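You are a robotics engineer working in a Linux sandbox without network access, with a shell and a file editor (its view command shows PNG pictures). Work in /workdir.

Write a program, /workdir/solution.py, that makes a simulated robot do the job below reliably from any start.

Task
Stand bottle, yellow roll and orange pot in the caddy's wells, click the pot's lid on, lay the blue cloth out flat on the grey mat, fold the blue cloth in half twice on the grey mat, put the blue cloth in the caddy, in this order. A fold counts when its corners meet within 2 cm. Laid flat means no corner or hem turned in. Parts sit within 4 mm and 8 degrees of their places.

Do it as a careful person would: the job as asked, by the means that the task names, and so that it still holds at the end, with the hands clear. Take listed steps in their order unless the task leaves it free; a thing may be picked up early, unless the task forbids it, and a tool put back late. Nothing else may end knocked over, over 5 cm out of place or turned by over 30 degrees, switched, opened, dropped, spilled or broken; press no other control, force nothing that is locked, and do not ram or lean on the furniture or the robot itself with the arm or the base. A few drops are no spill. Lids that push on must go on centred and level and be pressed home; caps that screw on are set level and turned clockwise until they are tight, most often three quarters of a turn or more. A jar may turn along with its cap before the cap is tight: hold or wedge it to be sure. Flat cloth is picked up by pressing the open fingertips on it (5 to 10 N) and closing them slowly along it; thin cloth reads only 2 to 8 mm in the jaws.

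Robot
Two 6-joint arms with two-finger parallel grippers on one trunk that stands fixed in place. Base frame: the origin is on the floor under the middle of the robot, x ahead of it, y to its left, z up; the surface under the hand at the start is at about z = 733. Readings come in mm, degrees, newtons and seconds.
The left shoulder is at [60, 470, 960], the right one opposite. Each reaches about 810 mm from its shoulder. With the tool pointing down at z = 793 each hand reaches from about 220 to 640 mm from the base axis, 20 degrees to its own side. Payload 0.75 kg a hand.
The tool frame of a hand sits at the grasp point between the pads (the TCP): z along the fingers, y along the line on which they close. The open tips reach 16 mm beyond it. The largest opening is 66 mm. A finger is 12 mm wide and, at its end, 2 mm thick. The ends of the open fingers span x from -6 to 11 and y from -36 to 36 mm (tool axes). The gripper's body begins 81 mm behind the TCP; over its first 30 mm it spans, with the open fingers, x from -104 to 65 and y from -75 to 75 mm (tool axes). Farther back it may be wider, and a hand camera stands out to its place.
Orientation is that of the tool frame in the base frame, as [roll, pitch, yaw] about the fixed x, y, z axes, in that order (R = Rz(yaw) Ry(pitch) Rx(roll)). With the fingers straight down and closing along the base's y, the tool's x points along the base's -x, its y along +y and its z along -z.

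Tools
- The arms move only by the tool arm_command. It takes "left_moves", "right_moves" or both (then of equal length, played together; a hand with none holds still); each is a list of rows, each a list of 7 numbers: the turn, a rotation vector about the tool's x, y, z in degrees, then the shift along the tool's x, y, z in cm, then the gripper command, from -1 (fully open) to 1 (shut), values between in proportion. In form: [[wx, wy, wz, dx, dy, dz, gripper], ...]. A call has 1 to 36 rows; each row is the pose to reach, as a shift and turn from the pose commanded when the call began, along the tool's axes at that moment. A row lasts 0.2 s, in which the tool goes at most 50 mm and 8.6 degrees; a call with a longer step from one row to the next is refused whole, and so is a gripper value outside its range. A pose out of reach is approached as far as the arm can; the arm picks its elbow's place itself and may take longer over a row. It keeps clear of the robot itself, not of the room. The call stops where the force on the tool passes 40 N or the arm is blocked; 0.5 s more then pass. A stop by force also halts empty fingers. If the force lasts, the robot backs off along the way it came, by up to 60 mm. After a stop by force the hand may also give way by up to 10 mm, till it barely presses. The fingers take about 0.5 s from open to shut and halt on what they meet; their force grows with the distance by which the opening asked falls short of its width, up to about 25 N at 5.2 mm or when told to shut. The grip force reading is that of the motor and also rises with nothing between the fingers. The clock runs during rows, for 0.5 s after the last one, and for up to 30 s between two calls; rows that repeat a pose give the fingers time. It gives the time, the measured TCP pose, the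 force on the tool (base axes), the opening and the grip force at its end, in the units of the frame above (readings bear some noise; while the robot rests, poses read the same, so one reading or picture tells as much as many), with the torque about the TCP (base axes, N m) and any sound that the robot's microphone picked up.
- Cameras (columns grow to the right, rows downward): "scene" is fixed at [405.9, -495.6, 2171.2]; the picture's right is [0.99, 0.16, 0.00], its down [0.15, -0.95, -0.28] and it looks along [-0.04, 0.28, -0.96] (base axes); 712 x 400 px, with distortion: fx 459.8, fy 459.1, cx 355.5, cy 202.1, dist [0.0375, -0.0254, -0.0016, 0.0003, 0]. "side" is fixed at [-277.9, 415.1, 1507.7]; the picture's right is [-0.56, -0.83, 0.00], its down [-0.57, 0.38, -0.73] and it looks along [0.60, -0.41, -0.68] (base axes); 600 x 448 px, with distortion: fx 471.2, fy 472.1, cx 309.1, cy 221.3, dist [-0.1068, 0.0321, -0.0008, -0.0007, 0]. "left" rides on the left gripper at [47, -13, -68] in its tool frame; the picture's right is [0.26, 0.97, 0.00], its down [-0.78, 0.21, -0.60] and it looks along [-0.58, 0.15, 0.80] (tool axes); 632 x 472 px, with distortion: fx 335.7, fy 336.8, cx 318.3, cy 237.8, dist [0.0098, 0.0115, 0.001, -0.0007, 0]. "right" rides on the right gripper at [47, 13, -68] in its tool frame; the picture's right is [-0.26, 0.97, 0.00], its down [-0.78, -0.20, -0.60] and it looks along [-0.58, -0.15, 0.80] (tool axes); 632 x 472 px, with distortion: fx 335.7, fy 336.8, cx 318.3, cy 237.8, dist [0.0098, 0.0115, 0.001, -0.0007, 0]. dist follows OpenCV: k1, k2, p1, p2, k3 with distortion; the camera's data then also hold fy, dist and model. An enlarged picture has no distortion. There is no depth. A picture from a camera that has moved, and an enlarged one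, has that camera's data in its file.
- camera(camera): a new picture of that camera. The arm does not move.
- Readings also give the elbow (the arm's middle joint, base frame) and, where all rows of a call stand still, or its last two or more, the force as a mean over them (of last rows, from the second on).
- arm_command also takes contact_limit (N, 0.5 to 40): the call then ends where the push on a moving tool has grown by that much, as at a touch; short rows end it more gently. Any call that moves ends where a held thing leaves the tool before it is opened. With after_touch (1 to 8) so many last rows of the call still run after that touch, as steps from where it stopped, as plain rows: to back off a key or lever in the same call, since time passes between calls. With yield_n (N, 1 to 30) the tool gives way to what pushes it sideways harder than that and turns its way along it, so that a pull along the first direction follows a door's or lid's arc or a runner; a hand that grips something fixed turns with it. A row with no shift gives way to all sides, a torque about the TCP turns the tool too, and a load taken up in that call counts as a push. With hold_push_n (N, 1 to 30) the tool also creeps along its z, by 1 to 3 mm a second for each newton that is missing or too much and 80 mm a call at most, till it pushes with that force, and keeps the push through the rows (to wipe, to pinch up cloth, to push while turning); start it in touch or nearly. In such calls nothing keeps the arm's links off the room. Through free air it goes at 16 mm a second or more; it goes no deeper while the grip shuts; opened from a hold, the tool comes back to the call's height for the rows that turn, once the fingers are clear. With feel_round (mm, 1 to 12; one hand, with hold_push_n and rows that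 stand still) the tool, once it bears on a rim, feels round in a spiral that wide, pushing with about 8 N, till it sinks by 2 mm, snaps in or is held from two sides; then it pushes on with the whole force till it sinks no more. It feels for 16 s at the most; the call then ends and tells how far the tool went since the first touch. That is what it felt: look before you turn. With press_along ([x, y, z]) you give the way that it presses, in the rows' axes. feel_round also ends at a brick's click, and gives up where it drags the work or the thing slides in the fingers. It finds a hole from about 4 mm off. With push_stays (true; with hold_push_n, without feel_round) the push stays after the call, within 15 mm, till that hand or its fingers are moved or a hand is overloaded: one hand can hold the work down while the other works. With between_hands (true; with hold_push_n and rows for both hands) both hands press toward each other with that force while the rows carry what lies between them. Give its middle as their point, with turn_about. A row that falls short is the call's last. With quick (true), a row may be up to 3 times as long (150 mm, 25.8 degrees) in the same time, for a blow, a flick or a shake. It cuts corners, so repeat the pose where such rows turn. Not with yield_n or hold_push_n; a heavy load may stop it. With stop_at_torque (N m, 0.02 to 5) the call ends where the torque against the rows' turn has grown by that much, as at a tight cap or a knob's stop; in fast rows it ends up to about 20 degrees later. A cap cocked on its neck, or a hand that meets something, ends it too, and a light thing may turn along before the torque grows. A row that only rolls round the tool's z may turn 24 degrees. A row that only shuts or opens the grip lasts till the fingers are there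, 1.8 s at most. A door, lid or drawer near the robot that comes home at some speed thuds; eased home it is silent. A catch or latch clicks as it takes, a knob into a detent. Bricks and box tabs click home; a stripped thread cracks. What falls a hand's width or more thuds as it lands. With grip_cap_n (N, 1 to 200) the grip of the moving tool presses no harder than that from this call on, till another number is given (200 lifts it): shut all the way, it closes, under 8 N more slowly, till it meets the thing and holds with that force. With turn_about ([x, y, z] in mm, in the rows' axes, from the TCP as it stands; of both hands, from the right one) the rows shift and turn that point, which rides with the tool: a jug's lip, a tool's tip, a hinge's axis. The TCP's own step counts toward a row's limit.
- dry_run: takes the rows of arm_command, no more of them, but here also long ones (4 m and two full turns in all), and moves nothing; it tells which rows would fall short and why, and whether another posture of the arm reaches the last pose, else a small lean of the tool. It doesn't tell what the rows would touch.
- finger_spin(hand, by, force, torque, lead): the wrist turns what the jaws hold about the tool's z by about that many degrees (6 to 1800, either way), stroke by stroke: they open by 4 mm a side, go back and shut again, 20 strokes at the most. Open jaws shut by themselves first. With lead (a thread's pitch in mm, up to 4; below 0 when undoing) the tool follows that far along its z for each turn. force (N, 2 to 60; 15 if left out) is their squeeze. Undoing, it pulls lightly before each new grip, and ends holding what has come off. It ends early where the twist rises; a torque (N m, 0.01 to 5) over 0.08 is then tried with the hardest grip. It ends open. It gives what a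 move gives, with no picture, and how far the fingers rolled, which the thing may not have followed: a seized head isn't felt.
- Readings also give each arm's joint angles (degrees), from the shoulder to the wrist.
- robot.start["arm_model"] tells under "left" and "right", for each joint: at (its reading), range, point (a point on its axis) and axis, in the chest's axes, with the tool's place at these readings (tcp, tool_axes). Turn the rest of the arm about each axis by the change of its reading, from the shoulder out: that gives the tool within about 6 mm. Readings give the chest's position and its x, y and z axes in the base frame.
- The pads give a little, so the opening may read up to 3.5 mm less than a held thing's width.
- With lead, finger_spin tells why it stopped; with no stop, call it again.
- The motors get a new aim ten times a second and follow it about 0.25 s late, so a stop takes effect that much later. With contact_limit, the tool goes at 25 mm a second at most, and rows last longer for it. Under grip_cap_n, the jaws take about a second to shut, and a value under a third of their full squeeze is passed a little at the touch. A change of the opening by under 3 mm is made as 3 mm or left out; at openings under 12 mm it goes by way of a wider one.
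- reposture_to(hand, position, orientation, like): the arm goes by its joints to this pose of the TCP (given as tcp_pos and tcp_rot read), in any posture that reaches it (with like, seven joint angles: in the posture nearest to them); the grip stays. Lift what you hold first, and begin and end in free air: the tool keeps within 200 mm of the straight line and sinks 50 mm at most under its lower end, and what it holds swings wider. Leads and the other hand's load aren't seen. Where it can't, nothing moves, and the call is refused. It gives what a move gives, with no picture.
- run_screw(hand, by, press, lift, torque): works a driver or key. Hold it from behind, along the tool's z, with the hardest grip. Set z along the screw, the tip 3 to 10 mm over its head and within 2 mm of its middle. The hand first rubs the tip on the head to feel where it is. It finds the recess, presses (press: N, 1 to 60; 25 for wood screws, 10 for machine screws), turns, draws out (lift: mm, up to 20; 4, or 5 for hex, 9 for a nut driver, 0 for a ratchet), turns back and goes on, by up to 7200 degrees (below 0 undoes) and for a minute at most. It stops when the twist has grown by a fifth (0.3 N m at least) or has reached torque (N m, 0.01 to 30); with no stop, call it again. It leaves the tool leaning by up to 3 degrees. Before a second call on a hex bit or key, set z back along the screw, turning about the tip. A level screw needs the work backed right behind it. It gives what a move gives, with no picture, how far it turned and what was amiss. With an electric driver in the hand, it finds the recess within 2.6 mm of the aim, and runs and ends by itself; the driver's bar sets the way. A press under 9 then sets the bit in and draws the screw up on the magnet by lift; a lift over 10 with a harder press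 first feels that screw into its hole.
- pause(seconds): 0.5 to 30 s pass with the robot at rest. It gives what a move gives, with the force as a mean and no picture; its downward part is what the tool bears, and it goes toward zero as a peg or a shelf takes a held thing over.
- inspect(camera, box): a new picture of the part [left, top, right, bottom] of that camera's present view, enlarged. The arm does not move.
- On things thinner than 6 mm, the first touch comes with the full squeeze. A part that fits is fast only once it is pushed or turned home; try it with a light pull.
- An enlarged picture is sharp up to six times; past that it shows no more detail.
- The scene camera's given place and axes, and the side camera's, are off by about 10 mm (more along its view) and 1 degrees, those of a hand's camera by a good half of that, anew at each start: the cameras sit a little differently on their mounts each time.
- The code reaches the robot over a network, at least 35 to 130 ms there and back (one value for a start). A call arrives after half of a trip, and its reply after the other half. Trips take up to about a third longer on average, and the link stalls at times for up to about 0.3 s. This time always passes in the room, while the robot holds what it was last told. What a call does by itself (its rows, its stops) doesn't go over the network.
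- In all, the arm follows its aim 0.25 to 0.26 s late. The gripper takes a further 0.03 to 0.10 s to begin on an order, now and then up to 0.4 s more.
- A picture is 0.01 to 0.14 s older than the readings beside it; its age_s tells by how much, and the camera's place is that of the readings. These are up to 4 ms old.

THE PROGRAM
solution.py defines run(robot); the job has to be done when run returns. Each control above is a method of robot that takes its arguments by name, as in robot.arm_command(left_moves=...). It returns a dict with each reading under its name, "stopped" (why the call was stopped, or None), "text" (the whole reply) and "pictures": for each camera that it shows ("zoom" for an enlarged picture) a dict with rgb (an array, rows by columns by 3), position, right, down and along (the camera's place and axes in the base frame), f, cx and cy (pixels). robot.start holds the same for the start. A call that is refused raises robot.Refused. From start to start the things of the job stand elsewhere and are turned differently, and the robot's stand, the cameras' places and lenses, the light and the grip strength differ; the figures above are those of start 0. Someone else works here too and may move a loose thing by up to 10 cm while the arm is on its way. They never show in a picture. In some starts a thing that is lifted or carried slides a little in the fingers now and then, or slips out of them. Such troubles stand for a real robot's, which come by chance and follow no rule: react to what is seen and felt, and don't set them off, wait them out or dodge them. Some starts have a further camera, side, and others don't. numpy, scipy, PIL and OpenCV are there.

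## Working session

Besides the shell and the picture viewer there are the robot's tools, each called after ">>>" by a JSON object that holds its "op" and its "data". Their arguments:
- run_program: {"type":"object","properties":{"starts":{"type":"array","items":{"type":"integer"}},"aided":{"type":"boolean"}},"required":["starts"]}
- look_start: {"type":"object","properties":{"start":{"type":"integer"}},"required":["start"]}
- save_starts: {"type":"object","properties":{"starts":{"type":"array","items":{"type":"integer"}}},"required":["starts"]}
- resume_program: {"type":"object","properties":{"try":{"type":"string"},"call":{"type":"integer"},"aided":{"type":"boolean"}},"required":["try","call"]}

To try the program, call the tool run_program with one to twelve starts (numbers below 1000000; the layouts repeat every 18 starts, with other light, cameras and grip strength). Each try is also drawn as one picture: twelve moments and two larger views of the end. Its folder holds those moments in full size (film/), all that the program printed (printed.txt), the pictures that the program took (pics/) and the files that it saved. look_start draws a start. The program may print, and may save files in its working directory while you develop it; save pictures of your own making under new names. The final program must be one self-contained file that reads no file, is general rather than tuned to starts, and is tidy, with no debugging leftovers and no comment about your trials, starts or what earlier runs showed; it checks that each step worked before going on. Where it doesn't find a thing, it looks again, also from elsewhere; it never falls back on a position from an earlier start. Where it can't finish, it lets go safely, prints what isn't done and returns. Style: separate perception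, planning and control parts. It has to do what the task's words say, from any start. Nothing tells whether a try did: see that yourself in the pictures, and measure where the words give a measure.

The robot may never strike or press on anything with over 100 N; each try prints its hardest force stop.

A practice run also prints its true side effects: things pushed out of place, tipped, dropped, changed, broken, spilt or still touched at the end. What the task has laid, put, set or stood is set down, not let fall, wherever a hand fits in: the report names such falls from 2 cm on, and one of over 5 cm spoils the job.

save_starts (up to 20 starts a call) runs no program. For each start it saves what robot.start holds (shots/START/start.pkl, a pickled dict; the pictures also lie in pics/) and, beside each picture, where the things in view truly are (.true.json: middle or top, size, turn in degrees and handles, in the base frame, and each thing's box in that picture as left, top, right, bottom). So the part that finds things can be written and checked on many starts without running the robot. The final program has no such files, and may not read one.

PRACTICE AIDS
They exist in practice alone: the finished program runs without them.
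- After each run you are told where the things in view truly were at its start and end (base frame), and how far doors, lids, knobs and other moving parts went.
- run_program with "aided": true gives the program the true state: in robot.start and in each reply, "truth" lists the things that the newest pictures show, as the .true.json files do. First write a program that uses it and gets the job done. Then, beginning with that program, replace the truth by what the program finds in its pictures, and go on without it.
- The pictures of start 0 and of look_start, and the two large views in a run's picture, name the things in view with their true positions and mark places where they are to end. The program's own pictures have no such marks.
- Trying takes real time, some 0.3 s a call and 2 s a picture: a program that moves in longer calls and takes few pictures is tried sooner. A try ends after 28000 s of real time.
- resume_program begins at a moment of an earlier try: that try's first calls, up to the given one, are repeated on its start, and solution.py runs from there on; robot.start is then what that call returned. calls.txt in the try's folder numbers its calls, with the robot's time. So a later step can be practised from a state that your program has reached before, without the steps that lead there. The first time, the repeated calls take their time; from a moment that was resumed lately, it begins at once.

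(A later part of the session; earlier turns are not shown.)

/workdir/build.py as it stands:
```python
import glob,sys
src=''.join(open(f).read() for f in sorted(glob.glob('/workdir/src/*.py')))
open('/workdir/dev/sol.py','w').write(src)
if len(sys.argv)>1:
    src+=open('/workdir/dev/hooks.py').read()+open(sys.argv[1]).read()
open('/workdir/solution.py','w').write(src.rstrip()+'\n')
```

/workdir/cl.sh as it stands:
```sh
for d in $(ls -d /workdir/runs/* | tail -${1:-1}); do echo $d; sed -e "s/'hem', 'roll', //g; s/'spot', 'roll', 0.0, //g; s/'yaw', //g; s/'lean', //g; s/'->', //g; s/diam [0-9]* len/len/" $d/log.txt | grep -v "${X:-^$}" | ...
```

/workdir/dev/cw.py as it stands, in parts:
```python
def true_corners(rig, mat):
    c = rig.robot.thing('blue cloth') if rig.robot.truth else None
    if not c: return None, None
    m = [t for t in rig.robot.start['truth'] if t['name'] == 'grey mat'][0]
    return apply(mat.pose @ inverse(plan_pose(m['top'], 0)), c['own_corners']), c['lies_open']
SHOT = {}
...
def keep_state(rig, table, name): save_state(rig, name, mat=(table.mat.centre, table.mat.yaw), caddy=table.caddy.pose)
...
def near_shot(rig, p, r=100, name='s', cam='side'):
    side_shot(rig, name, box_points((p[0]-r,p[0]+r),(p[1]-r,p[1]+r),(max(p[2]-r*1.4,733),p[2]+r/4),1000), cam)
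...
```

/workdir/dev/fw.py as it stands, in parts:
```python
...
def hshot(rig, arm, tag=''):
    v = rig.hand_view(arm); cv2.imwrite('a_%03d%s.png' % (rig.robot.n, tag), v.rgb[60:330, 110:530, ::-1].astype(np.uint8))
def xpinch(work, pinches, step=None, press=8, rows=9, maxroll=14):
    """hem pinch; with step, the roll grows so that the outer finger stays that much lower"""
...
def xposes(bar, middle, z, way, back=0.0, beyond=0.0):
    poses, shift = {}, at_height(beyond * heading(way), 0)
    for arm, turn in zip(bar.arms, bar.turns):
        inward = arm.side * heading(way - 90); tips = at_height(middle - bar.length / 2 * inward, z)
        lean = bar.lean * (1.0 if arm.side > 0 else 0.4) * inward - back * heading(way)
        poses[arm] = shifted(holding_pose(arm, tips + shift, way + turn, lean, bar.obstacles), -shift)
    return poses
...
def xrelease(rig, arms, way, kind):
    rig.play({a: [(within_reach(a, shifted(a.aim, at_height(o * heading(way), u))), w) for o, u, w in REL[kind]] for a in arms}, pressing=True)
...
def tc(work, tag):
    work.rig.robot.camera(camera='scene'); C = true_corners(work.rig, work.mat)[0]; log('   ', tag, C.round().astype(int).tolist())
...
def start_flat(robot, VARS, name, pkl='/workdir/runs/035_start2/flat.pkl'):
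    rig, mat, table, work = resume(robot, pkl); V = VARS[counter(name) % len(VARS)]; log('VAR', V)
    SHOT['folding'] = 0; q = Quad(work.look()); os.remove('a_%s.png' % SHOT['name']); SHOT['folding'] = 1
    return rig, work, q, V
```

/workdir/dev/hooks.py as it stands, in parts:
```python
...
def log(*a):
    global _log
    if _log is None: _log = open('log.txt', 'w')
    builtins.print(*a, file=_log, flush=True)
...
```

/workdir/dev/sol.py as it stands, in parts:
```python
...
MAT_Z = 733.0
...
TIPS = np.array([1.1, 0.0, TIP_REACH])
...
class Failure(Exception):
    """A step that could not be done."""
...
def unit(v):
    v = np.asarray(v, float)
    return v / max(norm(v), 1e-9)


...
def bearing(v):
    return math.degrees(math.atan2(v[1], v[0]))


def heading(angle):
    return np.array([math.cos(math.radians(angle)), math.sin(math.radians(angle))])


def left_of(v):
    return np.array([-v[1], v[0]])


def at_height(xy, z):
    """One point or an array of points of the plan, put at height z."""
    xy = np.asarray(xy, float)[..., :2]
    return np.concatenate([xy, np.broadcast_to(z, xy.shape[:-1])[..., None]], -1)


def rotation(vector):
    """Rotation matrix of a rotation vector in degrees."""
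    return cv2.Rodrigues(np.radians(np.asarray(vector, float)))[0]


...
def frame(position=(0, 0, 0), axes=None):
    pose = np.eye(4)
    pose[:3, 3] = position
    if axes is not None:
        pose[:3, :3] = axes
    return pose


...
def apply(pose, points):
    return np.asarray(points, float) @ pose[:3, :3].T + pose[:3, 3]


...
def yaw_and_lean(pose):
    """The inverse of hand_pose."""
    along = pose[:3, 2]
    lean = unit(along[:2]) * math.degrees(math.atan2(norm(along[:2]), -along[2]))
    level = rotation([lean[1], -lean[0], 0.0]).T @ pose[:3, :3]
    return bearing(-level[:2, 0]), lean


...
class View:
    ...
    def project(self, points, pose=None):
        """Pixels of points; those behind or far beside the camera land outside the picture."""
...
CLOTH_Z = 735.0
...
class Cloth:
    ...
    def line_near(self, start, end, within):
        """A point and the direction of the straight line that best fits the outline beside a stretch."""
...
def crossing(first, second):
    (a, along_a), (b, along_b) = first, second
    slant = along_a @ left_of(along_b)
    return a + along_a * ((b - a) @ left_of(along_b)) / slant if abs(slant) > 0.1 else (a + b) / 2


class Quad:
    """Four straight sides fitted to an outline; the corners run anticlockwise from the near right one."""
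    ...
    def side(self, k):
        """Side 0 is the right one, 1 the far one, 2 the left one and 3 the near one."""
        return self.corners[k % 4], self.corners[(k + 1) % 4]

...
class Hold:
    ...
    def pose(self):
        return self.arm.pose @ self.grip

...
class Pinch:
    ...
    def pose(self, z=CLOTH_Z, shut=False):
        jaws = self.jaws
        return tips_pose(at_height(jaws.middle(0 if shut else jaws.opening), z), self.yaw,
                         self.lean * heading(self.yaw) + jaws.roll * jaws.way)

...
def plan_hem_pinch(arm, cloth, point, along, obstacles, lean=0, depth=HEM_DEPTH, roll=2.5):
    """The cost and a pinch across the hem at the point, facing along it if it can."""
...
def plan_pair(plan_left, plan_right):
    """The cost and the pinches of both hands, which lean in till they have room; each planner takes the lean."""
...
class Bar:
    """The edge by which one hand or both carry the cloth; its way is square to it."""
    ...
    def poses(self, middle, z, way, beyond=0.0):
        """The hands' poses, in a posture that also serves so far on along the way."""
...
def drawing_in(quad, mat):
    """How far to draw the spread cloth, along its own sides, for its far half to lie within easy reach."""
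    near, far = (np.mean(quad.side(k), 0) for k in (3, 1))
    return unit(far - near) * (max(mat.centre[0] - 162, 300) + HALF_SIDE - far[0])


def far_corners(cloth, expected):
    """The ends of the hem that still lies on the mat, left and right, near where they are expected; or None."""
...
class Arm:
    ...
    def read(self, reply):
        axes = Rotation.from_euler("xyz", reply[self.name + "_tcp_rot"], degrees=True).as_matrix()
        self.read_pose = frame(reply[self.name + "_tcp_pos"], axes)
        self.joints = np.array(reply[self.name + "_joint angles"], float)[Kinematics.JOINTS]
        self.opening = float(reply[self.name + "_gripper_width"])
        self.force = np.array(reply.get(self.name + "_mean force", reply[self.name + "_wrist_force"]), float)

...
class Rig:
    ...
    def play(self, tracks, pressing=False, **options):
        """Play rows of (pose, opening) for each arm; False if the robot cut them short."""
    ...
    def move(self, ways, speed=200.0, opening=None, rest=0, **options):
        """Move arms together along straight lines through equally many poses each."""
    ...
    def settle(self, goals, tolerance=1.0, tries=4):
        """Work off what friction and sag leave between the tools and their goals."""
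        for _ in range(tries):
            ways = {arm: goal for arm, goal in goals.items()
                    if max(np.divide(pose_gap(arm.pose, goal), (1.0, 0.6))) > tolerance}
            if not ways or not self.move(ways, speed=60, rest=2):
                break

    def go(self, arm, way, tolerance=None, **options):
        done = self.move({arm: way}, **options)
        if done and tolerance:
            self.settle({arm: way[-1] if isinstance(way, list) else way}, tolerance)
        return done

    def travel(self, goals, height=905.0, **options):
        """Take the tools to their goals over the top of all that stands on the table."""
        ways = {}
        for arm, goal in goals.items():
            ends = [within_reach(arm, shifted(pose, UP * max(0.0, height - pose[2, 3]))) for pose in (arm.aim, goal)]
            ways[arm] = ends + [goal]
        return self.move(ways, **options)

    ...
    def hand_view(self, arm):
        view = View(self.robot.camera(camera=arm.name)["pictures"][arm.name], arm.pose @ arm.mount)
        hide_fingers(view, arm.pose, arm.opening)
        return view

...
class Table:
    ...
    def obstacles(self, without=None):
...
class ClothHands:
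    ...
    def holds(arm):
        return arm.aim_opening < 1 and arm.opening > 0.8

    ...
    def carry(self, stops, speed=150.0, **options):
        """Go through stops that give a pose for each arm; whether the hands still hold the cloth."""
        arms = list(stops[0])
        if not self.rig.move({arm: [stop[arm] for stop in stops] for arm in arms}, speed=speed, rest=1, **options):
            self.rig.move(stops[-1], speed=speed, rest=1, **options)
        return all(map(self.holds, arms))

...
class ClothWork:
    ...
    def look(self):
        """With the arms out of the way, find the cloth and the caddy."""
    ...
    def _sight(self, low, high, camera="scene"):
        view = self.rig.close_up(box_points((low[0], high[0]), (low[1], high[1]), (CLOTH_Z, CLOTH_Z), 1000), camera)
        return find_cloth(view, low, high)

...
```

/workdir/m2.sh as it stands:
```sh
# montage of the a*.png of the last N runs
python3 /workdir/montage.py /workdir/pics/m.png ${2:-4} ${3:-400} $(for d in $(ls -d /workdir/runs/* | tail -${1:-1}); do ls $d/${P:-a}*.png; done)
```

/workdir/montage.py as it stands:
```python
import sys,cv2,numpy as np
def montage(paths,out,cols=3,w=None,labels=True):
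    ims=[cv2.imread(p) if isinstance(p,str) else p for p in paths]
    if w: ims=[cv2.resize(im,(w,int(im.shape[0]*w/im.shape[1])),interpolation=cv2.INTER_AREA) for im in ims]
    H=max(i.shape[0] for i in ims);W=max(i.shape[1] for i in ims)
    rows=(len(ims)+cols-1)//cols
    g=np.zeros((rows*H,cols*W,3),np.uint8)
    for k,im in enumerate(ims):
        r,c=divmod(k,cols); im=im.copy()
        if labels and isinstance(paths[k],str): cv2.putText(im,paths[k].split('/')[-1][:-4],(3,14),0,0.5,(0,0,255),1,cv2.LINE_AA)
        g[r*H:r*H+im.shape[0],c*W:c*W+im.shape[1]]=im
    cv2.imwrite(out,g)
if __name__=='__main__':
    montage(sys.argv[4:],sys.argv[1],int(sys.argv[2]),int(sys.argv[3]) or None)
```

View /workdir/pics/m.png

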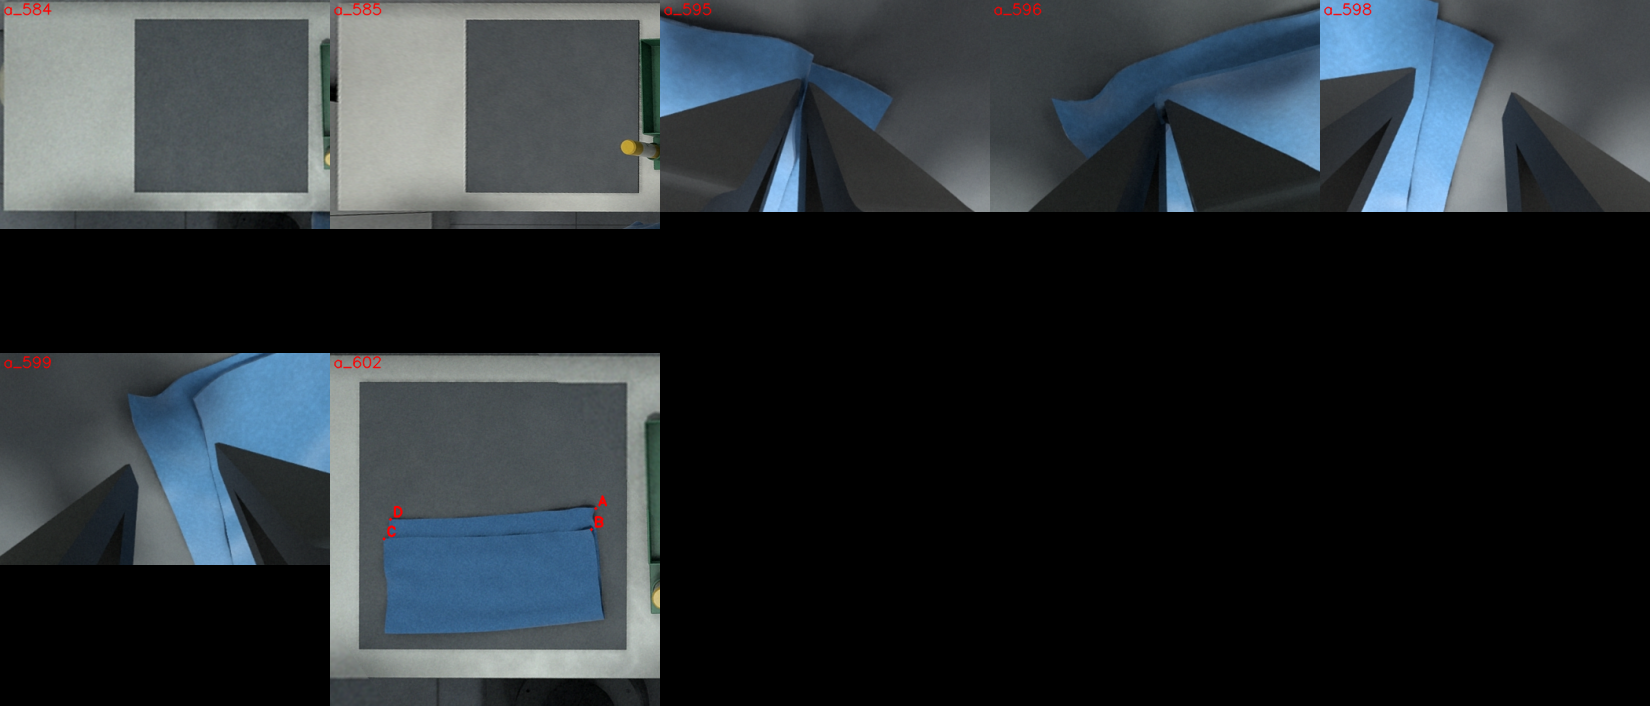

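```bash
cd /workdir; cat >> dev/fw.py <<'E'
def rpinch(work, ps, step, press=8, tries=3):
    for k in range(tries):
        todo = [p for p in ps if not work.hands.holds(p.arm)]
        if xpinch(work, todo, step, press, maxroll=22): return True
        for p in todo:
            if not work.hands.holds(p.arm): p.jaws.anchor = p.jaws.anchor + 2 * p.jaws.way; p.jaws.opening += 4; p.jaws.deeper = getattr(p.jaws, 'deeper', 0) + 2
    raise Failure('no pinch')
def zfold1(work, quad, inset=17, depth=14, step=1.8, path=((120,122),(75,103),(38,68),(14,35)), zend=8, rel='wide', short=4, shots=0, tr=0, back=0, speed=100):
    rig, H, ob = work.rig, work.hands, work.table.obstacles(); L, R = rig.arms; source = P, Q = quad.side(3); e = unit(Q - P)
    ps = plan_pair(lambda l: plan_hem_pinch(L, quad.cloth, P + inset * e, e, ob, l, depth), lambda l: plan_hem_pinch(R, quad.cloth, Q - inset * e, -e, ob, l, depth))[1]
    for p in ps: p.jaws.opening = 28
    rpinch(work, ps, step)
    bar, shift = Bar(ps, ob), drawing_in(quad, work.mat); target = np.array(quad.side(1)[::-1]) + shift; drawn = target.mean(0) + 208 * unit(shift)
    H.carry([bar.poses(bar.middle, MAT_Z + 70, bar.way), bar.poses(drawn, MAT_Z + 140, bar.way)], speed=90)
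    f, SHOT['folding'] = SHOT['folding'], 0; cloth = work._sight(target.min(0) - (85, 45), target.max(0) + (60, 45)); SHOT['folding'] = f; os.remove('a_%s.png' % SHOT['name'])
    target = (cloth and far_corners(cloth, target)) or target
    way = bearing(target[1] - target[0]) + 90; w = heading(way); end = np.mean(target, 0) - short * w
    stops = [xposes(bar, end - dx * w, MAT_Z + dz, way, back * (1 - dx / 140)) for dx, dz in path] + [xposes(bar, end, MAT_Z + zend, way, back, 20)]
    log('  target', np.round(target).tolist())
    if tr:
        for s_, t in zip(stops, path + ('end',)): H.carry([s_], speed=speed, pressing=True); tc(work, t)
    else: H.carry(stops, speed=speed, pressing=True); tc(work, 'end')
    log('  tips', L.tips, R.tips)
    if shots: hshot(rig, L); hshot(rig, R)
    xrelease(rig, rig.arms, way, rel)
def pinch2(work, quad, inset=45, depth=20, step=5, press=8, opening=None):
    rig, H, ob = work.rig, work.hands, work.table.obstacles(); L = rig.left
    source = quad.side(2); along = unit(source[0] - source[1])
    pinch = plan_hem_pinch(L, quad.cloth, source[0] - inset * along, along, ob, depth=depth, roll=6)[1]
    pinch.jaws.opening = opening or depth + 14
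    xpinch(work, [pinch], step, press, maxroll=22); return pinch
def zfold2(work, quad, pinch, path=((240,70),(190,112),(120,125),(70,105),(34,68),(12,35)), zend=11, rel='wide', short=6, back=0, tr=0, shots=1, twist=0):
    rig, H, ob = work.rig, work.hands, work.table.obstacles(); L = rig.left
    source, target = quad.side(2), quad.side(0)[::-1]; a = pinch.jaws.anchor
    bar = Bar([pinch], ob, bearing(left_of(source[1] - source[0]))); way = bearing(left_of(target[1] - target[0])); w = heading(way)
    end = target[0] + ((a - source[0]) @ unit(source[1] - source[0])) * unit(target[1] - target[0]) - short * w
    stops = [xposes(bar, end - dx * w, MAT_Z + dz, way + twist * min(1, dz / 60), back * (1 - dx / 280)) for dx, dz in path] + [xposes(bar, end, MAT_Z + zend, way, back, 20)]
    H.carry(stops[:4], speed=100, pressing=True); tc(work, 'mid')
    if shots: near_shot(rig, L.tips, 130, 'm')
    H.carry(stops[4:], speed=100, pressing=True); tc(work, 'end'); log('  tips', L.tips, 'want', end, 'lean', yaw_and_lean(L.pose)[1].round(), L.opening)
    if shots: hshot(rig, L)
    xrelease(rig, [L], way, rel)
E
cat > dev/e37.py <<'E'
exec(open('/workdir/dev/fw.py').read())
VARS=[(dict(),dict(inset=45,depth=20,step=5),dict()),(dict(path=((110,128),(60,105),(28,70),(10,35))),dict(inset=60,depth=26,step=4.5,press=12),dict())]
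def run(robot):
    rig,work,q,V=start_flat(robot,VARS,'e37')
    zfold1(work,q,**V[0]);q=Quad(work.look());keep_state(rig,work.table,'fold1')
    p=pinch2(work,q,**V[1]);hshot(rig,rig.left);zfold2(work,q,p,**V[2]);work.look()
E
python3 build.py dev/e37.py
```

```text
(no output)
```

>>> {"op": "resume_program", "data": {"try": "035_start2", "call": 573, "aided": true}}

```text
start 2: the program ran to its end; ended at 747 s after 36 calls; force stops 0; side effects: none; picture: runs/047_start2/film.png
truly, at the start (base frame, mm): caddy middle [476.0, -285.0, 745.0], turned 93.0 degrees; small cleaner bottle middle [351.0, 305.0, 782.0], turned 11.0 degrees; bag roll middle [495.0, 275.0, 772.0], turned 150.0 degrees; shard pot middle [299.0, 460.0, 760.0], turned 9.0 degrees; shard pot lid middle [477.0, 379.0, 743.0], turned 96.0 degrees; blue cloth middle [643.0, 373.0, 747.0], its own corners [[682.0, 446.0, 731.0], [636.0, 381.0, 731.0], [554.0, 298.0, 731.0], [687.0, 349.0, 731.0]], 20% lying open; grey mat top [475.0, 29.0, 733.0], turned -90.0 degrees; caddy top [511.0, -283.0, 734.0], turned 93.0 degrees
truly, at the end (base frame, mm): caddy middle [476.0, -283.0, 745.0], turned 92.0 degrees; small cleaner bottle middle [381.0, -357.0, 786.0], turned 50.0 degrees; bag roll middle [376.0, -209.0, 776.0], turned 84.0 degrees; shard pot middle [377.0, -281.0, 764.0], turned -44.0 degrees; shard pot lid middle [377.0, -281.0, 801.0], turned 94.0 degrees; blue cloth middle [395.0, -17.0, 739.0], its own corners [[468.0, -106.0, 735.0], [468.0, -101.0, 748.0], [462.0, -106.0, 745.0], [453.0, 125.0, 734.0]], 34% lying open; grey mat top [475.0, 29.0, 733.0], turned -90.0 degrees; caddy top [511.0, -282.0, 734.0], turned 92.0 degrees; blue tablet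 carton middle [268.0, -555.0, 738.0], turned 3.0 degrees
```

>>> {"op": "resume_program", "data": {"try": "035_start2", "call": 573, "aided": true}}

```text
start 2: the program ran to its end; ended at 745 s after 34 calls; force stops 0; side effects: none; picture: runs/048_start2/film.png
truly, at the start (base frame, mm): caddy middle [476.0, -285.0, 745.0], turned 93.0 degrees; small cleaner bottle middle [351.0, 305.0, 782.0], turned 11.0 degrees; bag roll middle [495.0, 275.0, 772.0], turned 150.0 degrees; shard pot middle [299.0, 460.0, 760.0], turned 9.0 degrees; shard pot lid middle [477.0, 379.0, 743.0], turned 96.0 degrees; blue cloth middle [643.0, 373.0, 747.0], its own corners [[682.0, 446.0, 731.0], [636.0, 381.0, 731.0], [554.0, 298.0, 731.0], [687.0, 349.0, 731.0]], 20% lying open; grey mat top [475.0, 29.0, 733.0], turned -90.0 degrees; caddy top [511.0, -283.0, 734.0], turned 93.0 degrees
truly, at the end (base frame, mm): caddy middle [476.0, -283.0, 745.0], turned 92.0 degrees; small cleaner bottle middle [381.0, -357.0, 786.0], turned 50.0 degrees; bag roll middle [376.0, -209.0, 776.0], turned 84.0 degrees; shard pot middle [377.0, -281.0, 764.0], turned -44.0 degrees; shard pot lid middle [377.0, -281.0, 801.0], turned 94.0 degrees; blue cloth middle [403.0, -36.0, 741.0], its own corners [[473.0, -112.0, 734.0], [428.0, -118.0, 744.0], [435.0, -112.0, 745.0], [476.0, 38.0, 734.0]], 28% lying open; grey mat top [475.0, 29.0, 733.0], turned -90.0 degrees; caddy top [511.0, -282.0, 734.0], turned 92.0 degrees; blue tablet carton middle [268.0, -555.0, 738.0], turned 3.0 degrees
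```

```bash
cd /workdir; W=260 X="0.97 spread\|0.[67].* spread" bash cl.sh 2; bash m2.sh 2 5 330
```

```text
/workdir/runs/047_start2
VAR ({}, {'inset': 45, 'depth': 20, 'step': 5}, {})
  pinched [1.9, 1.5]
  target [[433.0, 189.0], [461.0, -92.0]]
    end [[456, -99, 734], [457, -87, 748], [430, 192, 750], [436, 186, 737]]
  tips [429.4 180.9 741.1] [453.8 -82.6 738.4]
LOOK 592 0.49 spread 0.50 len [141. 297. 148. 301.] skew 3 blunt [2.1 1.3 7.4 2.5] wav 5.8 c [-94.  18.] gaps [ 15. 293. 285. 287. 280.  12.] [[461, -98, 734], [463, -92, 748], [444, 193, 736], [435, 185, 734]]
saved fold1 at call 592 real 34
  pinched [1.9]
    mid [[462, -96, 734], [461, -90, 750], [440, -5, 851], [453, 147, 741]]
    end [[465, -104, 735], [464, -98, 751], [451, -84, 766], [452, 130, 734]]
  tips [420.7 -93.2 743.9] want [417.9 -94.5] lean [ 17. -27.] 1.9
LOOK 609 0.34 spread 0.34 len [145. 257. 190. 147.] skew 37 blunt [ 1.1  1.6 18.4  1.8] wav 11.3 c [-90. -44.] gaps [ 14.  12. 231.   8. 227. 231.] [[469, -107, 735], [469, -102, 748], [463, -107, 745], [454, 123, 734]]
/workdir/runs/048_start2
VAR ({'path': ((110, 128), (60, 105), (28, 70), (10, 35))}, {'inset': 60, 'depth': 26, 'step': 4.5, 'press': 12}, {})
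  pinched [1.9, 1.5]
  target [[435.0, 185.0], [459.0, -94.0]]
    end [[466, -100, 734], [453, -92, 749], [431, 188, 749], [446, 182, 734]]
  tips [429.8 176.3 740.2] [450.  -87.3 739.3]
LOOK 590 0.46 spread 0.45 len [137. 296. 133. 298.] skew 2 blunt [1.4 7.2 5.  2.2] wav 6.9 c [-86.  11.] gaps [ 36. 288. 283. 276. 274.  32.] [[465, -100, 734], [442, -91, 760], [419, 183, 753], [445, 181, 735]]
saved fold1 at call 590 real 34
  pinched [1.9]
    mid [[465, -99, 734], [442, -89, 760], [425, -69, 791], [476, 91, 734]]
    end [[471, -111, 736], [426, -116, 741], [431, -111, 742], [478, 39, 734]]
  tips [ 413.1 -102.3  745.5] want [ 408.5 -102.6] lean [ 17. -27.] 1.9
LOOK 607 0.28 spread 0.28 len [125. 213. 163. 145.] skew 30 blunt [ 1.5  4.2 16.6  0.2] wav 10.4 c [-79. -64.] gaps [ 46.  40. 150.   9. 164. 156.] [[474, -113, 734], [429, -119, 744], [436, -113, 745], [477, 36, 734]]
```

View /workdir/pics/m.png

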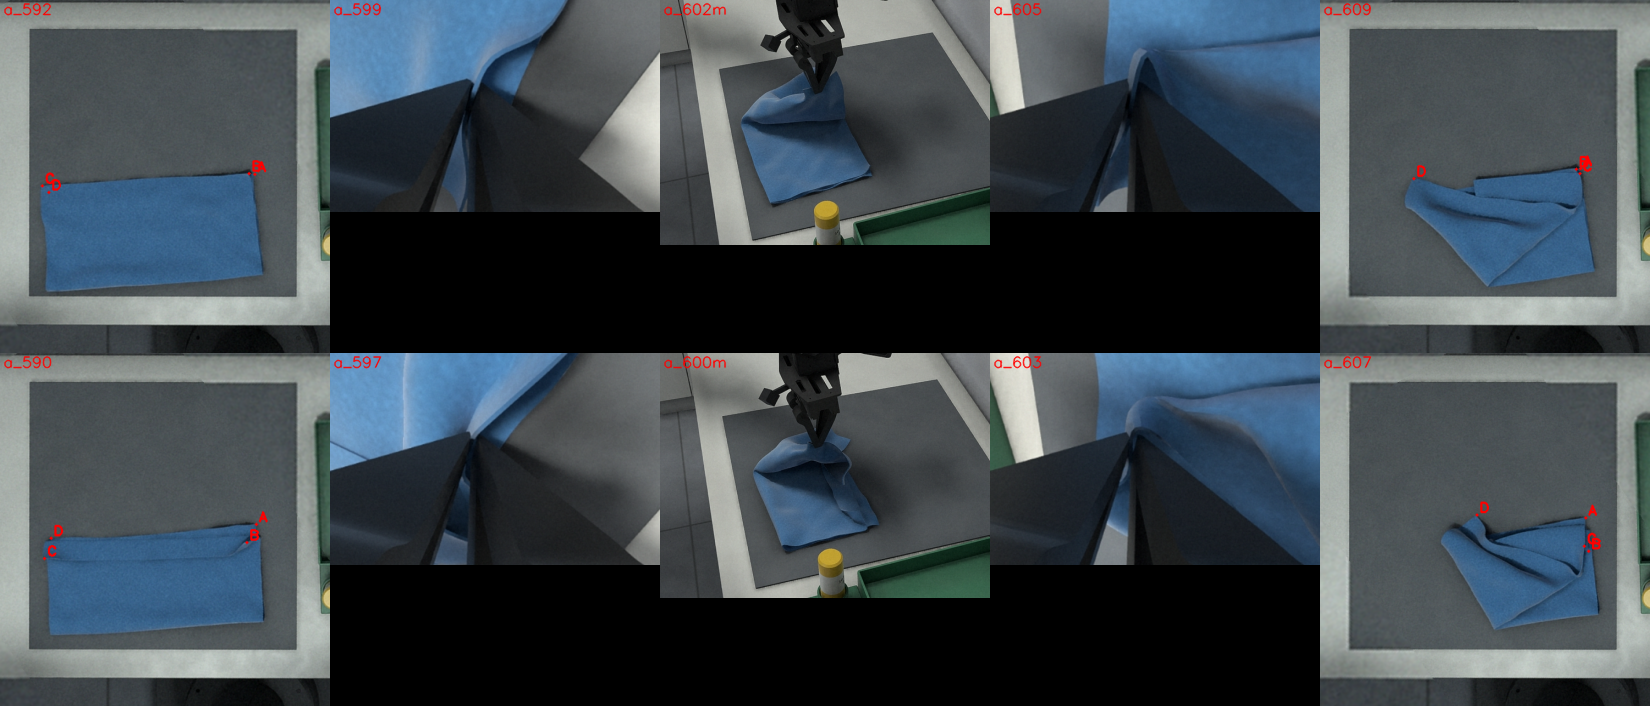

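```bash
cd /workdir; cat >> dev/fw.py <<'E'
def slow_pinch(work, p, step, press=8, stops=(22,15,9,4,0), maxroll=22):
    rig = work.rig; a, j = p.arm, p.jaws; opening = j.opening
    def roll(w): return min(maxroll, math.degrees(math.atan2(step, w + 2)))
    j.roll = roll(opening)
    rig.travel({a: p.pose(CLOTH_Z + 40)}, height=880, opening=opening); rig.settle({a: p.pose(CLOTH_Z + 16)}, 1.5)
    rig.move({a: p.pose(CLOTH_Z + 5)}, speed=40, pressing=True); rig.play({a: [(a.aim, opening)] * 8}, hold_push_n=press)
    def shot():
        v = rig.hand_view(a); c = v.project(apply(a.pose, TIPS)).astype(int); cv2.imwrite('a_%03d.png' % rig.robot.n, cv2.resize(v.rgb[c[1]-70:c[1]+70, c[0]-90:c[0]+90, ::-1].astype(np.uint8), None, fx=2, fy=2, interpolation=cv2.INTER_CUBIC))
        log('   w', a.opening, 'tips', [apply(a.pose, TIPS + (0, s * a.opening / 2, 0)).round(1) for s in (1, -1)], 'F', a.force)
    shot()
    for wt in stops:
        tr = []; w0 = a.opening; inner = apply(a.aim, TIPS) + at_height(j.way * w0 / 2, 0)
        for w in np.linspace(w0, wt, 4)[1:]:
            d = roll(w) - roll(w0); R = rotation([j.way[1] * d, -j.way[0] * d, 0]) @ a.aim[:3, :3]
            tr.append((frame(inner - at_height(j.way * w / 2, 0) - R @ TIPS, R), w))
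        rig.play({a: tr}, hold_push_n=press); shot()
    j.roll = roll(0); rig.move({a: p.pose(CLOTH_Z + 18, shut=True)}, speed=60, opening=0, rest=1); shot()
E
cat > dev/e38.py <<'E'
exec(open('/workdir/dev/fw.py').read())
VARS=[dict(path=((124,120),(80,101),(42,66),(16,34)))]
def run(robot):
    rig,work,q,V=start_flat(robot,VARS,'e38')
    zfold1(work,q,**V);q=Quad(work.look());keep_state(rig,work.table,'fold1')
    source = q.side(2); along = unit(source[0] - source[1]); ob=work.table.obstacles()
    p = plan_hem_pinch(rig.left, q.cloth, source[0] - 40 * along, along, ob, depth=20, roll=6)[1]; p.jaws.opening=34
    slow_pinch(work,p,5)
E
python3 build.py dev/e38.py
```

```text
(no output)
```

>>> {"op": "resume_program", "data": {"try": "035_start2", "call": 573, "aided": true}}

```text
start 2: the program ran to its end; ended at 739 s after 36 calls; force stops 0; side effects: sk cloth is still touched; picture: runs/049_start2/film.png
truly, at the start (base frame, mm): caddy middle [476.0, -285.0, 745.0], turned 93.0 degrees; small cleaner bottle middle [351.0, 305.0, 782.0], turned 11.0 degrees; bag roll middle [495.0, 275.0, 772.0], turned 150.0 degrees; shard pot middle [299.0, 460.0, 760.0], turned 9.0 degrees; shard pot lid middle [477.0, 379.0, 743.0], turned 96.0 degrees; blue cloth middle [643.0, 373.0, 747.0], its own corners [[682.0, 446.0, 731.0], [636.0, 381.0, 731.0], [554.0, 298.0, 731.0], [687.0, 349.0, 731.0]], 20% lying open; grey mat top [475.0, 29.0, 733.0], turned -90.0 degrees; caddy top [511.0, -283.0, 734.0], turned 93.0 degrees
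truly, at the end (base frame, mm): caddy middle [476.0, -283.0, 745.0], turned 92.0 degrees; small cleaner bottle middle [381.0, -357.0, 786.0], turned 50.0 degrees; bag roll middle [376.0, -209.0, 776.0], turned 84.0 degrees; shard pot middle [377.0, -281.0, 764.0], turned -44.0 degrees; shard pot lid middle [377.0, -281.0, 801.0], turned 94.0 degrees; blue cloth middle [383.0, 37.0, 737.0], its own corners [[466.0, -99.0, 734.0], [462.0, -92.0, 750.0], [428.0, 182.0, 745.0], [437.0, 174.0, 734.0]], 48% lying open; grey mat top [475.0, 29.0, 733.0], turned -90.0 degrees; caddy top [511.0, -282.0, 734.0], turned 92.0 degrees; blue tablet carton middle [268.0, -555.0, 738.0], turned 3.0 degrees
```

```bash
cd /workdir; W=260 X="0.97 spread\|0.[67].* spread" bash cl.sh 1; bash m2.sh 1 4 380
```

```text
/workdir/runs/049_start2
VAR {'path': ((124, 120), (80, 101), (42, 66), (16, 34))}
  pinched [1.9, 1.4]
  target [[439.0, 185.0], [461.0, -95.0]]
    end [[459, -103, 734], [456, -93, 749], [435, 189, 739], [448, 180, 737]]
  tips [433.5 177.5 739.9] [453.7 -87.5 739.1]
LOOK 590 0.48 spread 0.49 len [144. 288. 139. 302.] skew 5 blunt [1.2 2.6 1.4 3.2] wav 6.4 c [-91.  12.] gaps [ 18. 293. 282. 286. 275.  17.] [[467, -100, 734], [463, -93, 750], [434, 190, 746], [443, 180, 735]]
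saved fold1 at call 590 real 32
   w 34.3 tips [array([403.3, 197.6, 733.9]), array([403.7, 163.6, 738.9])] F [-2.6  2.5  9.4]
   w 23.3 tips [array([403.7, 188. , 733.9]), array([403.8, 165.2, 738.7])] F [-5.4  5.6 17.3]
   w 7.7 tips [array([405.1, 177.3, 735.5]), array([405.1, 170. , 737.8])] F [ 2.7 -1.3  2.5]
   w 8.8 tips [array([407.2, 176.8, 734.1]), array([407.3, 168.4, 736.9])] F [-4.6  4.7 12.4]
   w 6.1 tips [array([407.4, 176. , 734.2]), array([407.4, 170.2, 736. ])] F [-1.4  3.2  6.3]
   w 5.4 tips [array([408.6, 170.3, 734.5]), array([408.6, 165.2, 736.2])] F [-2.   2.6 10.2]
   w 1.9 tips [array([396.5, 164.1, 743.5]), array([396.5, 162.3, 744.2])] F [ 2.8 -1.3 -0.3]
```

View /workdir/pics/m.png

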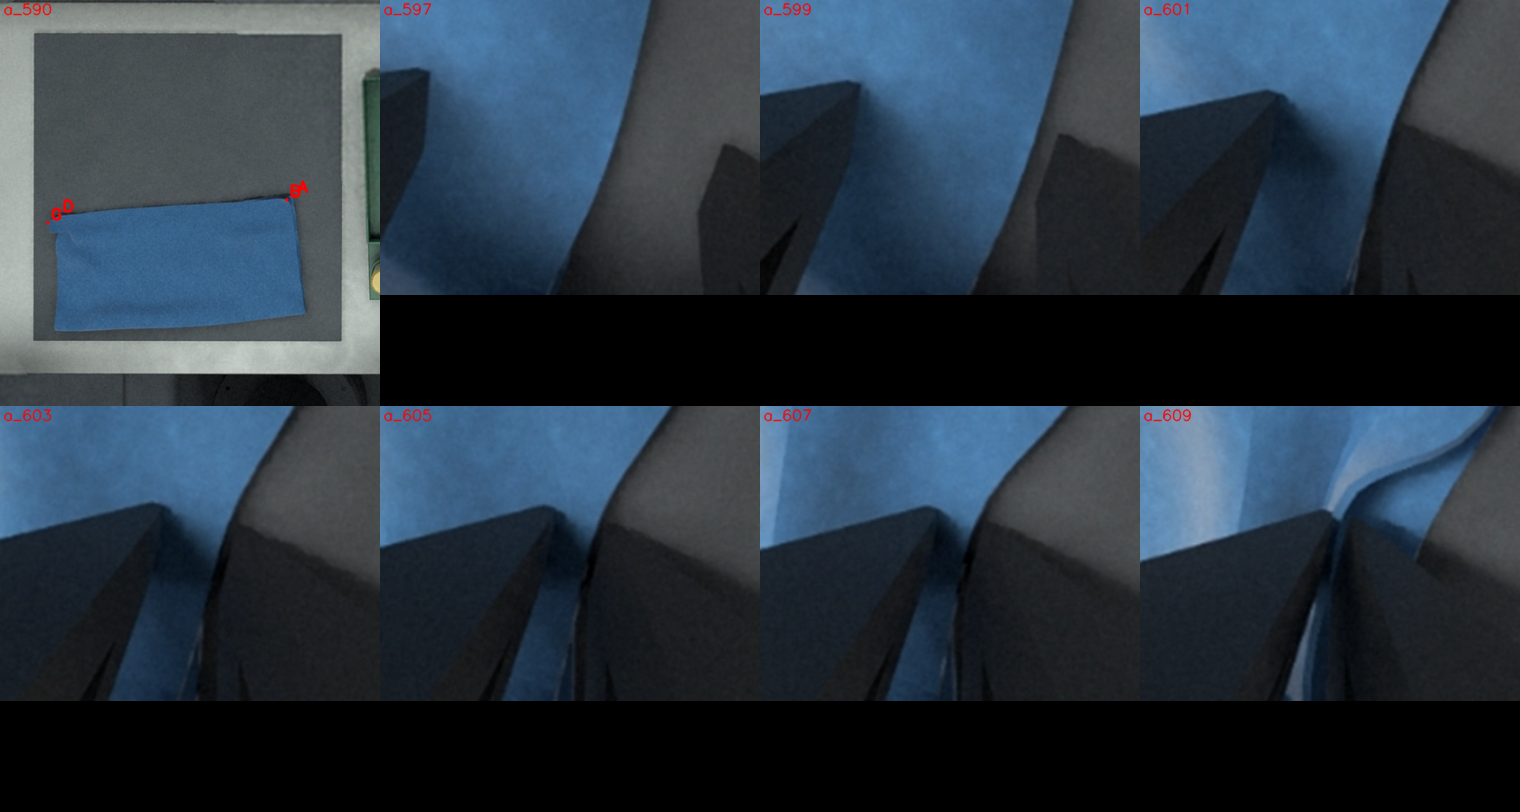

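```bash
cd /workdir; cat >> dev/fw.py <<'E'
def tipshot(rig, a, r=80):
    v = rig.hand_view(a); c = v.project(apply(a.pose, TIPS)).astype(int); cv2.imwrite('a_%03d.png' % rig.robot.n, cv2.resize(v.rgb[max(c[1]-r-10,0):c[1]+r-10, c[0]-r:c[0]+r, ::-1].astype(np.uint8), None, fx=2, fy=2, interpolation=cv2.INTER_CUBIC))
def try2(work, arm, k, inset, depth, step, maxroll, press=8):
    rig, ob = work.rig, work.table.obstacles(); f, SHOT['folding'] = SHOT['folding'], 0; q = Quad(work.look()); SHOT['folding'] = f; os.remove('a_%s.png' % SHOT['name'])
    a, b = q.side(k) if k in (2, 1) else q.side(k)[::-1]; along = unit(a - b)
    p = plan_hem_pinch(arm, q.cloth, a - inset * along, along if k != 1 else heading(-90 * arm.side), ob, depth=depth, roll=6)[1]; p.jaws.opening = depth + 12
    log('TRY', k, inset, 'depth', depth, 'step', step, maxroll, press, true_corners(rig, work.mat)[0][:, 1 if k != 1 else 0].round()); xpinch(work, [p], step, press, maxroll=maxroll); tipshot(rig, arm)
    rig.go(arm, p.pose(CLOTH_Z + 5, shut=True), speed=60, pressing=True); xrelease(rig, [arm], bearing(-p.jaws.way), 'wide')
E
cat > dev/e39.py <<'E'
exec(open('/workdir/dev/fw.py').read())
VARS=[dict(path=((124,120),(80,101),(42,66),(16,34)))]
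def run(robot):
    rig,work,q,V=start_flat(robot,VARS,'e39');L,R=rig.arms
    zfold1(work,q,**V);q=Quad(work.look())
    try2(work,L,2,45,28,4.5,12);try2(work,R,0,45,22,4.5,14);try2(work,L,2,90,22,4.5,14);try2(work,R,0,90,16,4.5,14)
    try2(work,R,1,70,22,4.5,14);try2(work,L,1,215,28,4.5,8);try2(work,L,1,150,22,3,8,14);work.look()
E
python3 build.py dev/e39.py
```

```text
(no output)
```

>>> {"op": "resume_program", "data": {"try": "035_start2", "call": 573, "aided": true}}

```text
start 2: the program ran to its end; ended at 865 s after 114 calls; force stops 0; side effects: none; picture: runs/050_start2/film.png
truly, at the start (base frame, mm): caddy middle [476.0, -285.0, 745.0], turned 93.0 degrees; small cleaner bottle middle [351.0, 305.0, 782.0], turned 11.0 degrees; bag roll middle [495.0, 275.0, 772.0], turned 150.0 degrees; shard pot middle [299.0, 460.0, 760.0], turned 9.0 degrees; shard pot lid middle [477.0, 379.0, 743.0], turned 96.0 degrees; blue cloth middle [643.0, 373.0, 747.0], its own corners [[682.0, 446.0, 731.0], [636.0, 381.0, 731.0], [554.0, 298.0, 731.0], [687.0, 349.0, 731.0]], 20% lying open; grey mat top [475.0, 29.0, 733.0], turned -90.0 degrees; caddy top [511.0, -283.0, 734.0], turned 93.0 degrees
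truly, at the end (base frame, mm): caddy middle [476.0, -283.0, 745.0], turned 92.0 degrees; small cleaner bottle middle [381.0, -357.0, 786.0], turned 50.0 degrees; bag roll middle [376.0, -209.0, 776.0], turned 85.0 degrees; shard pot middle [377.0, -281.0, 764.0], turned -44.0 degrees; shard pot lid middle [377.0, -281.0, 801.0], turned 94.0 degrees; blue cloth middle [361.0, 40.0, 738.0], its own corners [[465.0, -80.0, 734.0], [462.0, -67.0, 746.0], [385.0, 190.0, 738.0], [392.0, 187.0, 734.0]], 47% lying open; grey mat top [475.0, 29.0, 733.0], turned -90.0 degrees; caddy top [511.0, -282.0, 734.0], turned 92.0 degrees
```

```bash
cd /workdir; W=260 X="0.97 spread\|0.[67].* spread\|LOOK.*diam [0-9]*$" bash cl.sh 1; bash m2.sh 1 5 320
```

```text
/workdir/runs/050_start2
VAR {'path': ((124, 120), (80, 101), (42, 66), (16, 34))}
  pinched [1.9, 1.5]
  target [[435.0, 185.0], [459.0, -94.0]]
    end [[466, -98, 734], [453, -93, 749], [431, 188, 749], [437, 183, 737]]
  tips [430.4 177.3 739.9] [450.5 -88.1 738.9]
LOOK 590 0.5 spread 0.50 len [145. 295. 148. 300.] skew 3 blunt [9.2 1.6 5.8 2.2] wav 7.1 c [-96.  14.] gaps [ 14. 288. 282. 288. 282.   9.] [[471, -97, 734], [463, -97, 746], [442, 189, 735], [436, 182, 734]]
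TRY 2 45 depth 28 step 4.5 12 8 [-97. -97. 190. 183.]
  pinched [2.0]
TRY 0 45 depth 22 step 4.5 14 8 [-98. -99. 186. 179.]
  pinched [5.4]
TRY 2 90 depth 22 step 4.5 14 8 [-93. -95. 186. 179.]
  pinched [1.9]
TRY 0 90 depth 16 step 4.5 14 8 [-94. -96. 189. 182.]
  pinched [2.4]
TRY 1 70 depth 22 step 4.5 14 8 [459. 451. 430. 427.]
  pinched [2.6]
TRY 1 215 depth 28 step 4.5 8 8 [451. 443. 432. 427.]
  pinched [2.7]
TRY 1 150 depth 22 step 3 8 14 [455. 449. 400. 412.]
  pinched [2.6]
LOOK 687 0.47 spread 0.47 len [155. 288. 127. 299.] skew 6 blunt [11.2  2.9  7.2  2.5] wav 8.9 c [-117.   13.] gaps [ 18. 282. 277. 268. 264.   9.] [[466, -81, 734], [463, -68, 746], [386, 188, 738], [393, 185, 734]]
```

View /workdir/pics/m.png

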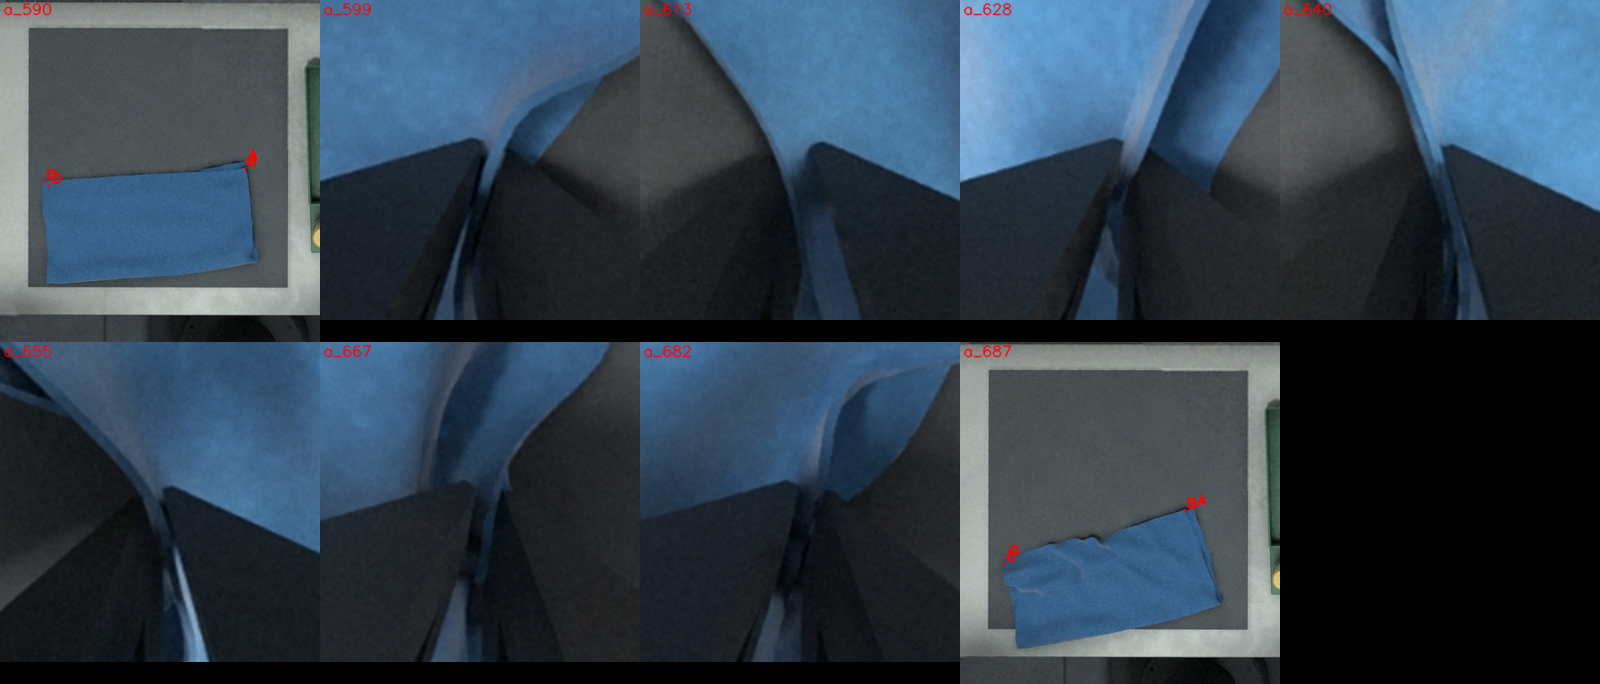

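```bash
cd /workdir; python3 - <<'E'
p='dev/fw.py'; s=open(p).read()
s=s.replace("short=4, shots=0, tr=0, back=0, speed=100):","short=4, shots=0, tr=0, back=0, speed=100, inside=3):")
s=s.replace("end = np.mean(target, 0) - short * w\n","end = target[0] - short * w - (inside + inset + bar.length / 2) * left_of(w)\n")
s=s.replace("xpinch(work, [pinch], step, press, maxroll=22); return pinch","xpinch(work, [pinch], step, press, maxroll=12); tipshot(rig, L); return pinch")
s+='''
def wfold2(work, quad, pinch, draw=70, path=((124,120),(80,101),(42,66),(16,34)), zend=11, rel='wide', short=6, back=0, tr=0, shots=1, twist=0, first=(208,140)):
    rig, H, ob = work.rig, work.hands, work.table.obstacles(); L = rig.left
    source, target = quad.side(2), np.array(quad.side(0)[::-1]); a = pinch.jaws.anchor; inset = (a - source[0]) @ unit(source[1] - source[0])
    bar = Bar([pinch], ob, bearing(left_of(source[1] - source[0]))); w = unit(np.mean(target, 0) - np.mean(source, 0)); target = target - draw * w
    drawn = target[0] + inset * unit(target[1] - target[0]) - first[0] * w
    H.carry([bar.poses(a - 10 * w, MAT_Z + 70, bar.way), bar.poses(drawn, MAT_Z + first[1], bar.way)], speed=90); tc(work, 'drawn')
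    if shots: near_shot(rig, L.tips - (0, 60, 20), 150, 'm')
    f, SHOT['folding'] = SHOT['folding'], 0; cloth = work._sight(target.min(0) - (45, 60), target.max(0) + (45, 100)); SHOT['folding'] = f; os.remove('a_%s.png' % SHOT['name'])
    al = unit(target[1] - target[0]); hem = cloth.line_near(target[0] + 25 * al, target[1] - 25 * al, 45); c = crossing(hem, (target[0], w)); c = crossing(hem, cloth.line_near(c - 15 * w, c - 60 * w, 35))
    log('  target', target.round().tolist(), c, bearing(hem[1])); way = bearing(left_of(hem[1])); w = heading(way); end = c + inset * hem[1] - short * w
    stops = [xposes(bar, end - dx * w, MAT_Z + dz, way + twist * min(1, dz / 60), back * (1 - dx / 140)) for dx, dz in path] + [xposes(bar, end, MAT_Z + zend, way, back, 20)]
    H.carry(stops[:3], speed=100, pressing=True); tc(work, 'mid')
    if shots: near_shot(rig, L.tips, 130, 'm')
    H.carry(stops[3:], speed=100, pressing=True); tc(work, 'end'); log('  tips', L.tips, 'want', end, 'lean', yaw_and_lean(L.pose)[1].round(), L.opening)
    xrelease(rig, [L], way, rel)
'''
open(p,'w').write(s)
E
cat > dev/e40.py <<'E'
exec(open('/workdir/dev/fw.py').read())
P1=((124,120),(80,101),(42,66),(16,34))
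VARS=[(dict(path=P1,step=1.4,inside=5),dict(inset=45,depth=22,step=3,press=10),dict()),(dict(path=P1,step=1.4,inside=5),dict(inset=70,depth=22,step=3,press=10),dict())]
def run(robot):
    rig,work,q,V=start_flat(robot,VARS,'e40')
    zfold1(work,q,**V[0]);q=Quad(work.look());keep_state(rig,work.table,'fold1')
    p=pinch2(work,q,**V[1]);wfold2(work,q,p,**V[2]);c=work.look();near_shot(rig,at_height(c.centre,745),110)
E
python3 build.py dev/e40.py
```

```text
(no output)
```

>>> {"op": "resume_program", "data": {"try": "035_start2", "call": 573, "aided": true}}

```text
start 2: the program ran to its end; ended at 750 s after 41 calls; force stops 0; side effects: none; picture: runs/051_start2/film.png
truly, at the start (base frame, mm): caddy middle [476.0, -285.0, 745.0], turned 93.0 degrees; small cleaner bottle middle [351.0, 305.0, 782.0], turned 11.0 degrees; bag roll middle [495.0, 275.0, 772.0], turned 150.0 degrees; shard pot middle [299.0, 460.0, 760.0], turned 9.0 degrees; shard pot lid middle [477.0, 379.0, 743.0], turned 96.0 degrees; blue cloth middle [643.0, 373.0, 747.0], its own corners [[682.0, 446.0, 731.0], [636.0, 381.0, 731.0], [554.0, 298.0, 731.0], [687.0, 349.0, 731.0]], 20% lying open; grey mat top [475.0, 29.0, 733.0], turned -90.0 degrees; caddy top [511.0, -283.0, 734.0], turned 93.0 degrees
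truly, at the end (base frame, mm): caddy middle [476.0, -283.0, 745.0], turned 92.0 degrees; small cleaner bottle middle [381.0, -357.0, 786.0], turned 50.0 degrees; bag roll middle [376.0, -209.0, 776.0], turned 84.0 degrees; shard pot middle [377.0, -281.0, 764.0], turned -44.0 degrees; shard pot lid middle [377.0, -281.0, 801.0], turned 94.0 degrees; blue cloth middle [392.0, 20.0, 740.0], its own corners [[471.0, -25.0, 734.0], [455.0, -35.0, 736.0], [473.0, -58.0, 734.0], [459.0, -43.0, 754.0]], 25% lying open; grey mat top [475.0, 29.0, 733.0], turned -90.0 degrees; caddy top [511.0, -282.0, 734.0], turned 92.0 degrees; blue tablet carton middle [268.0, -555.0, 738.0], turned 3.0 degrees
```

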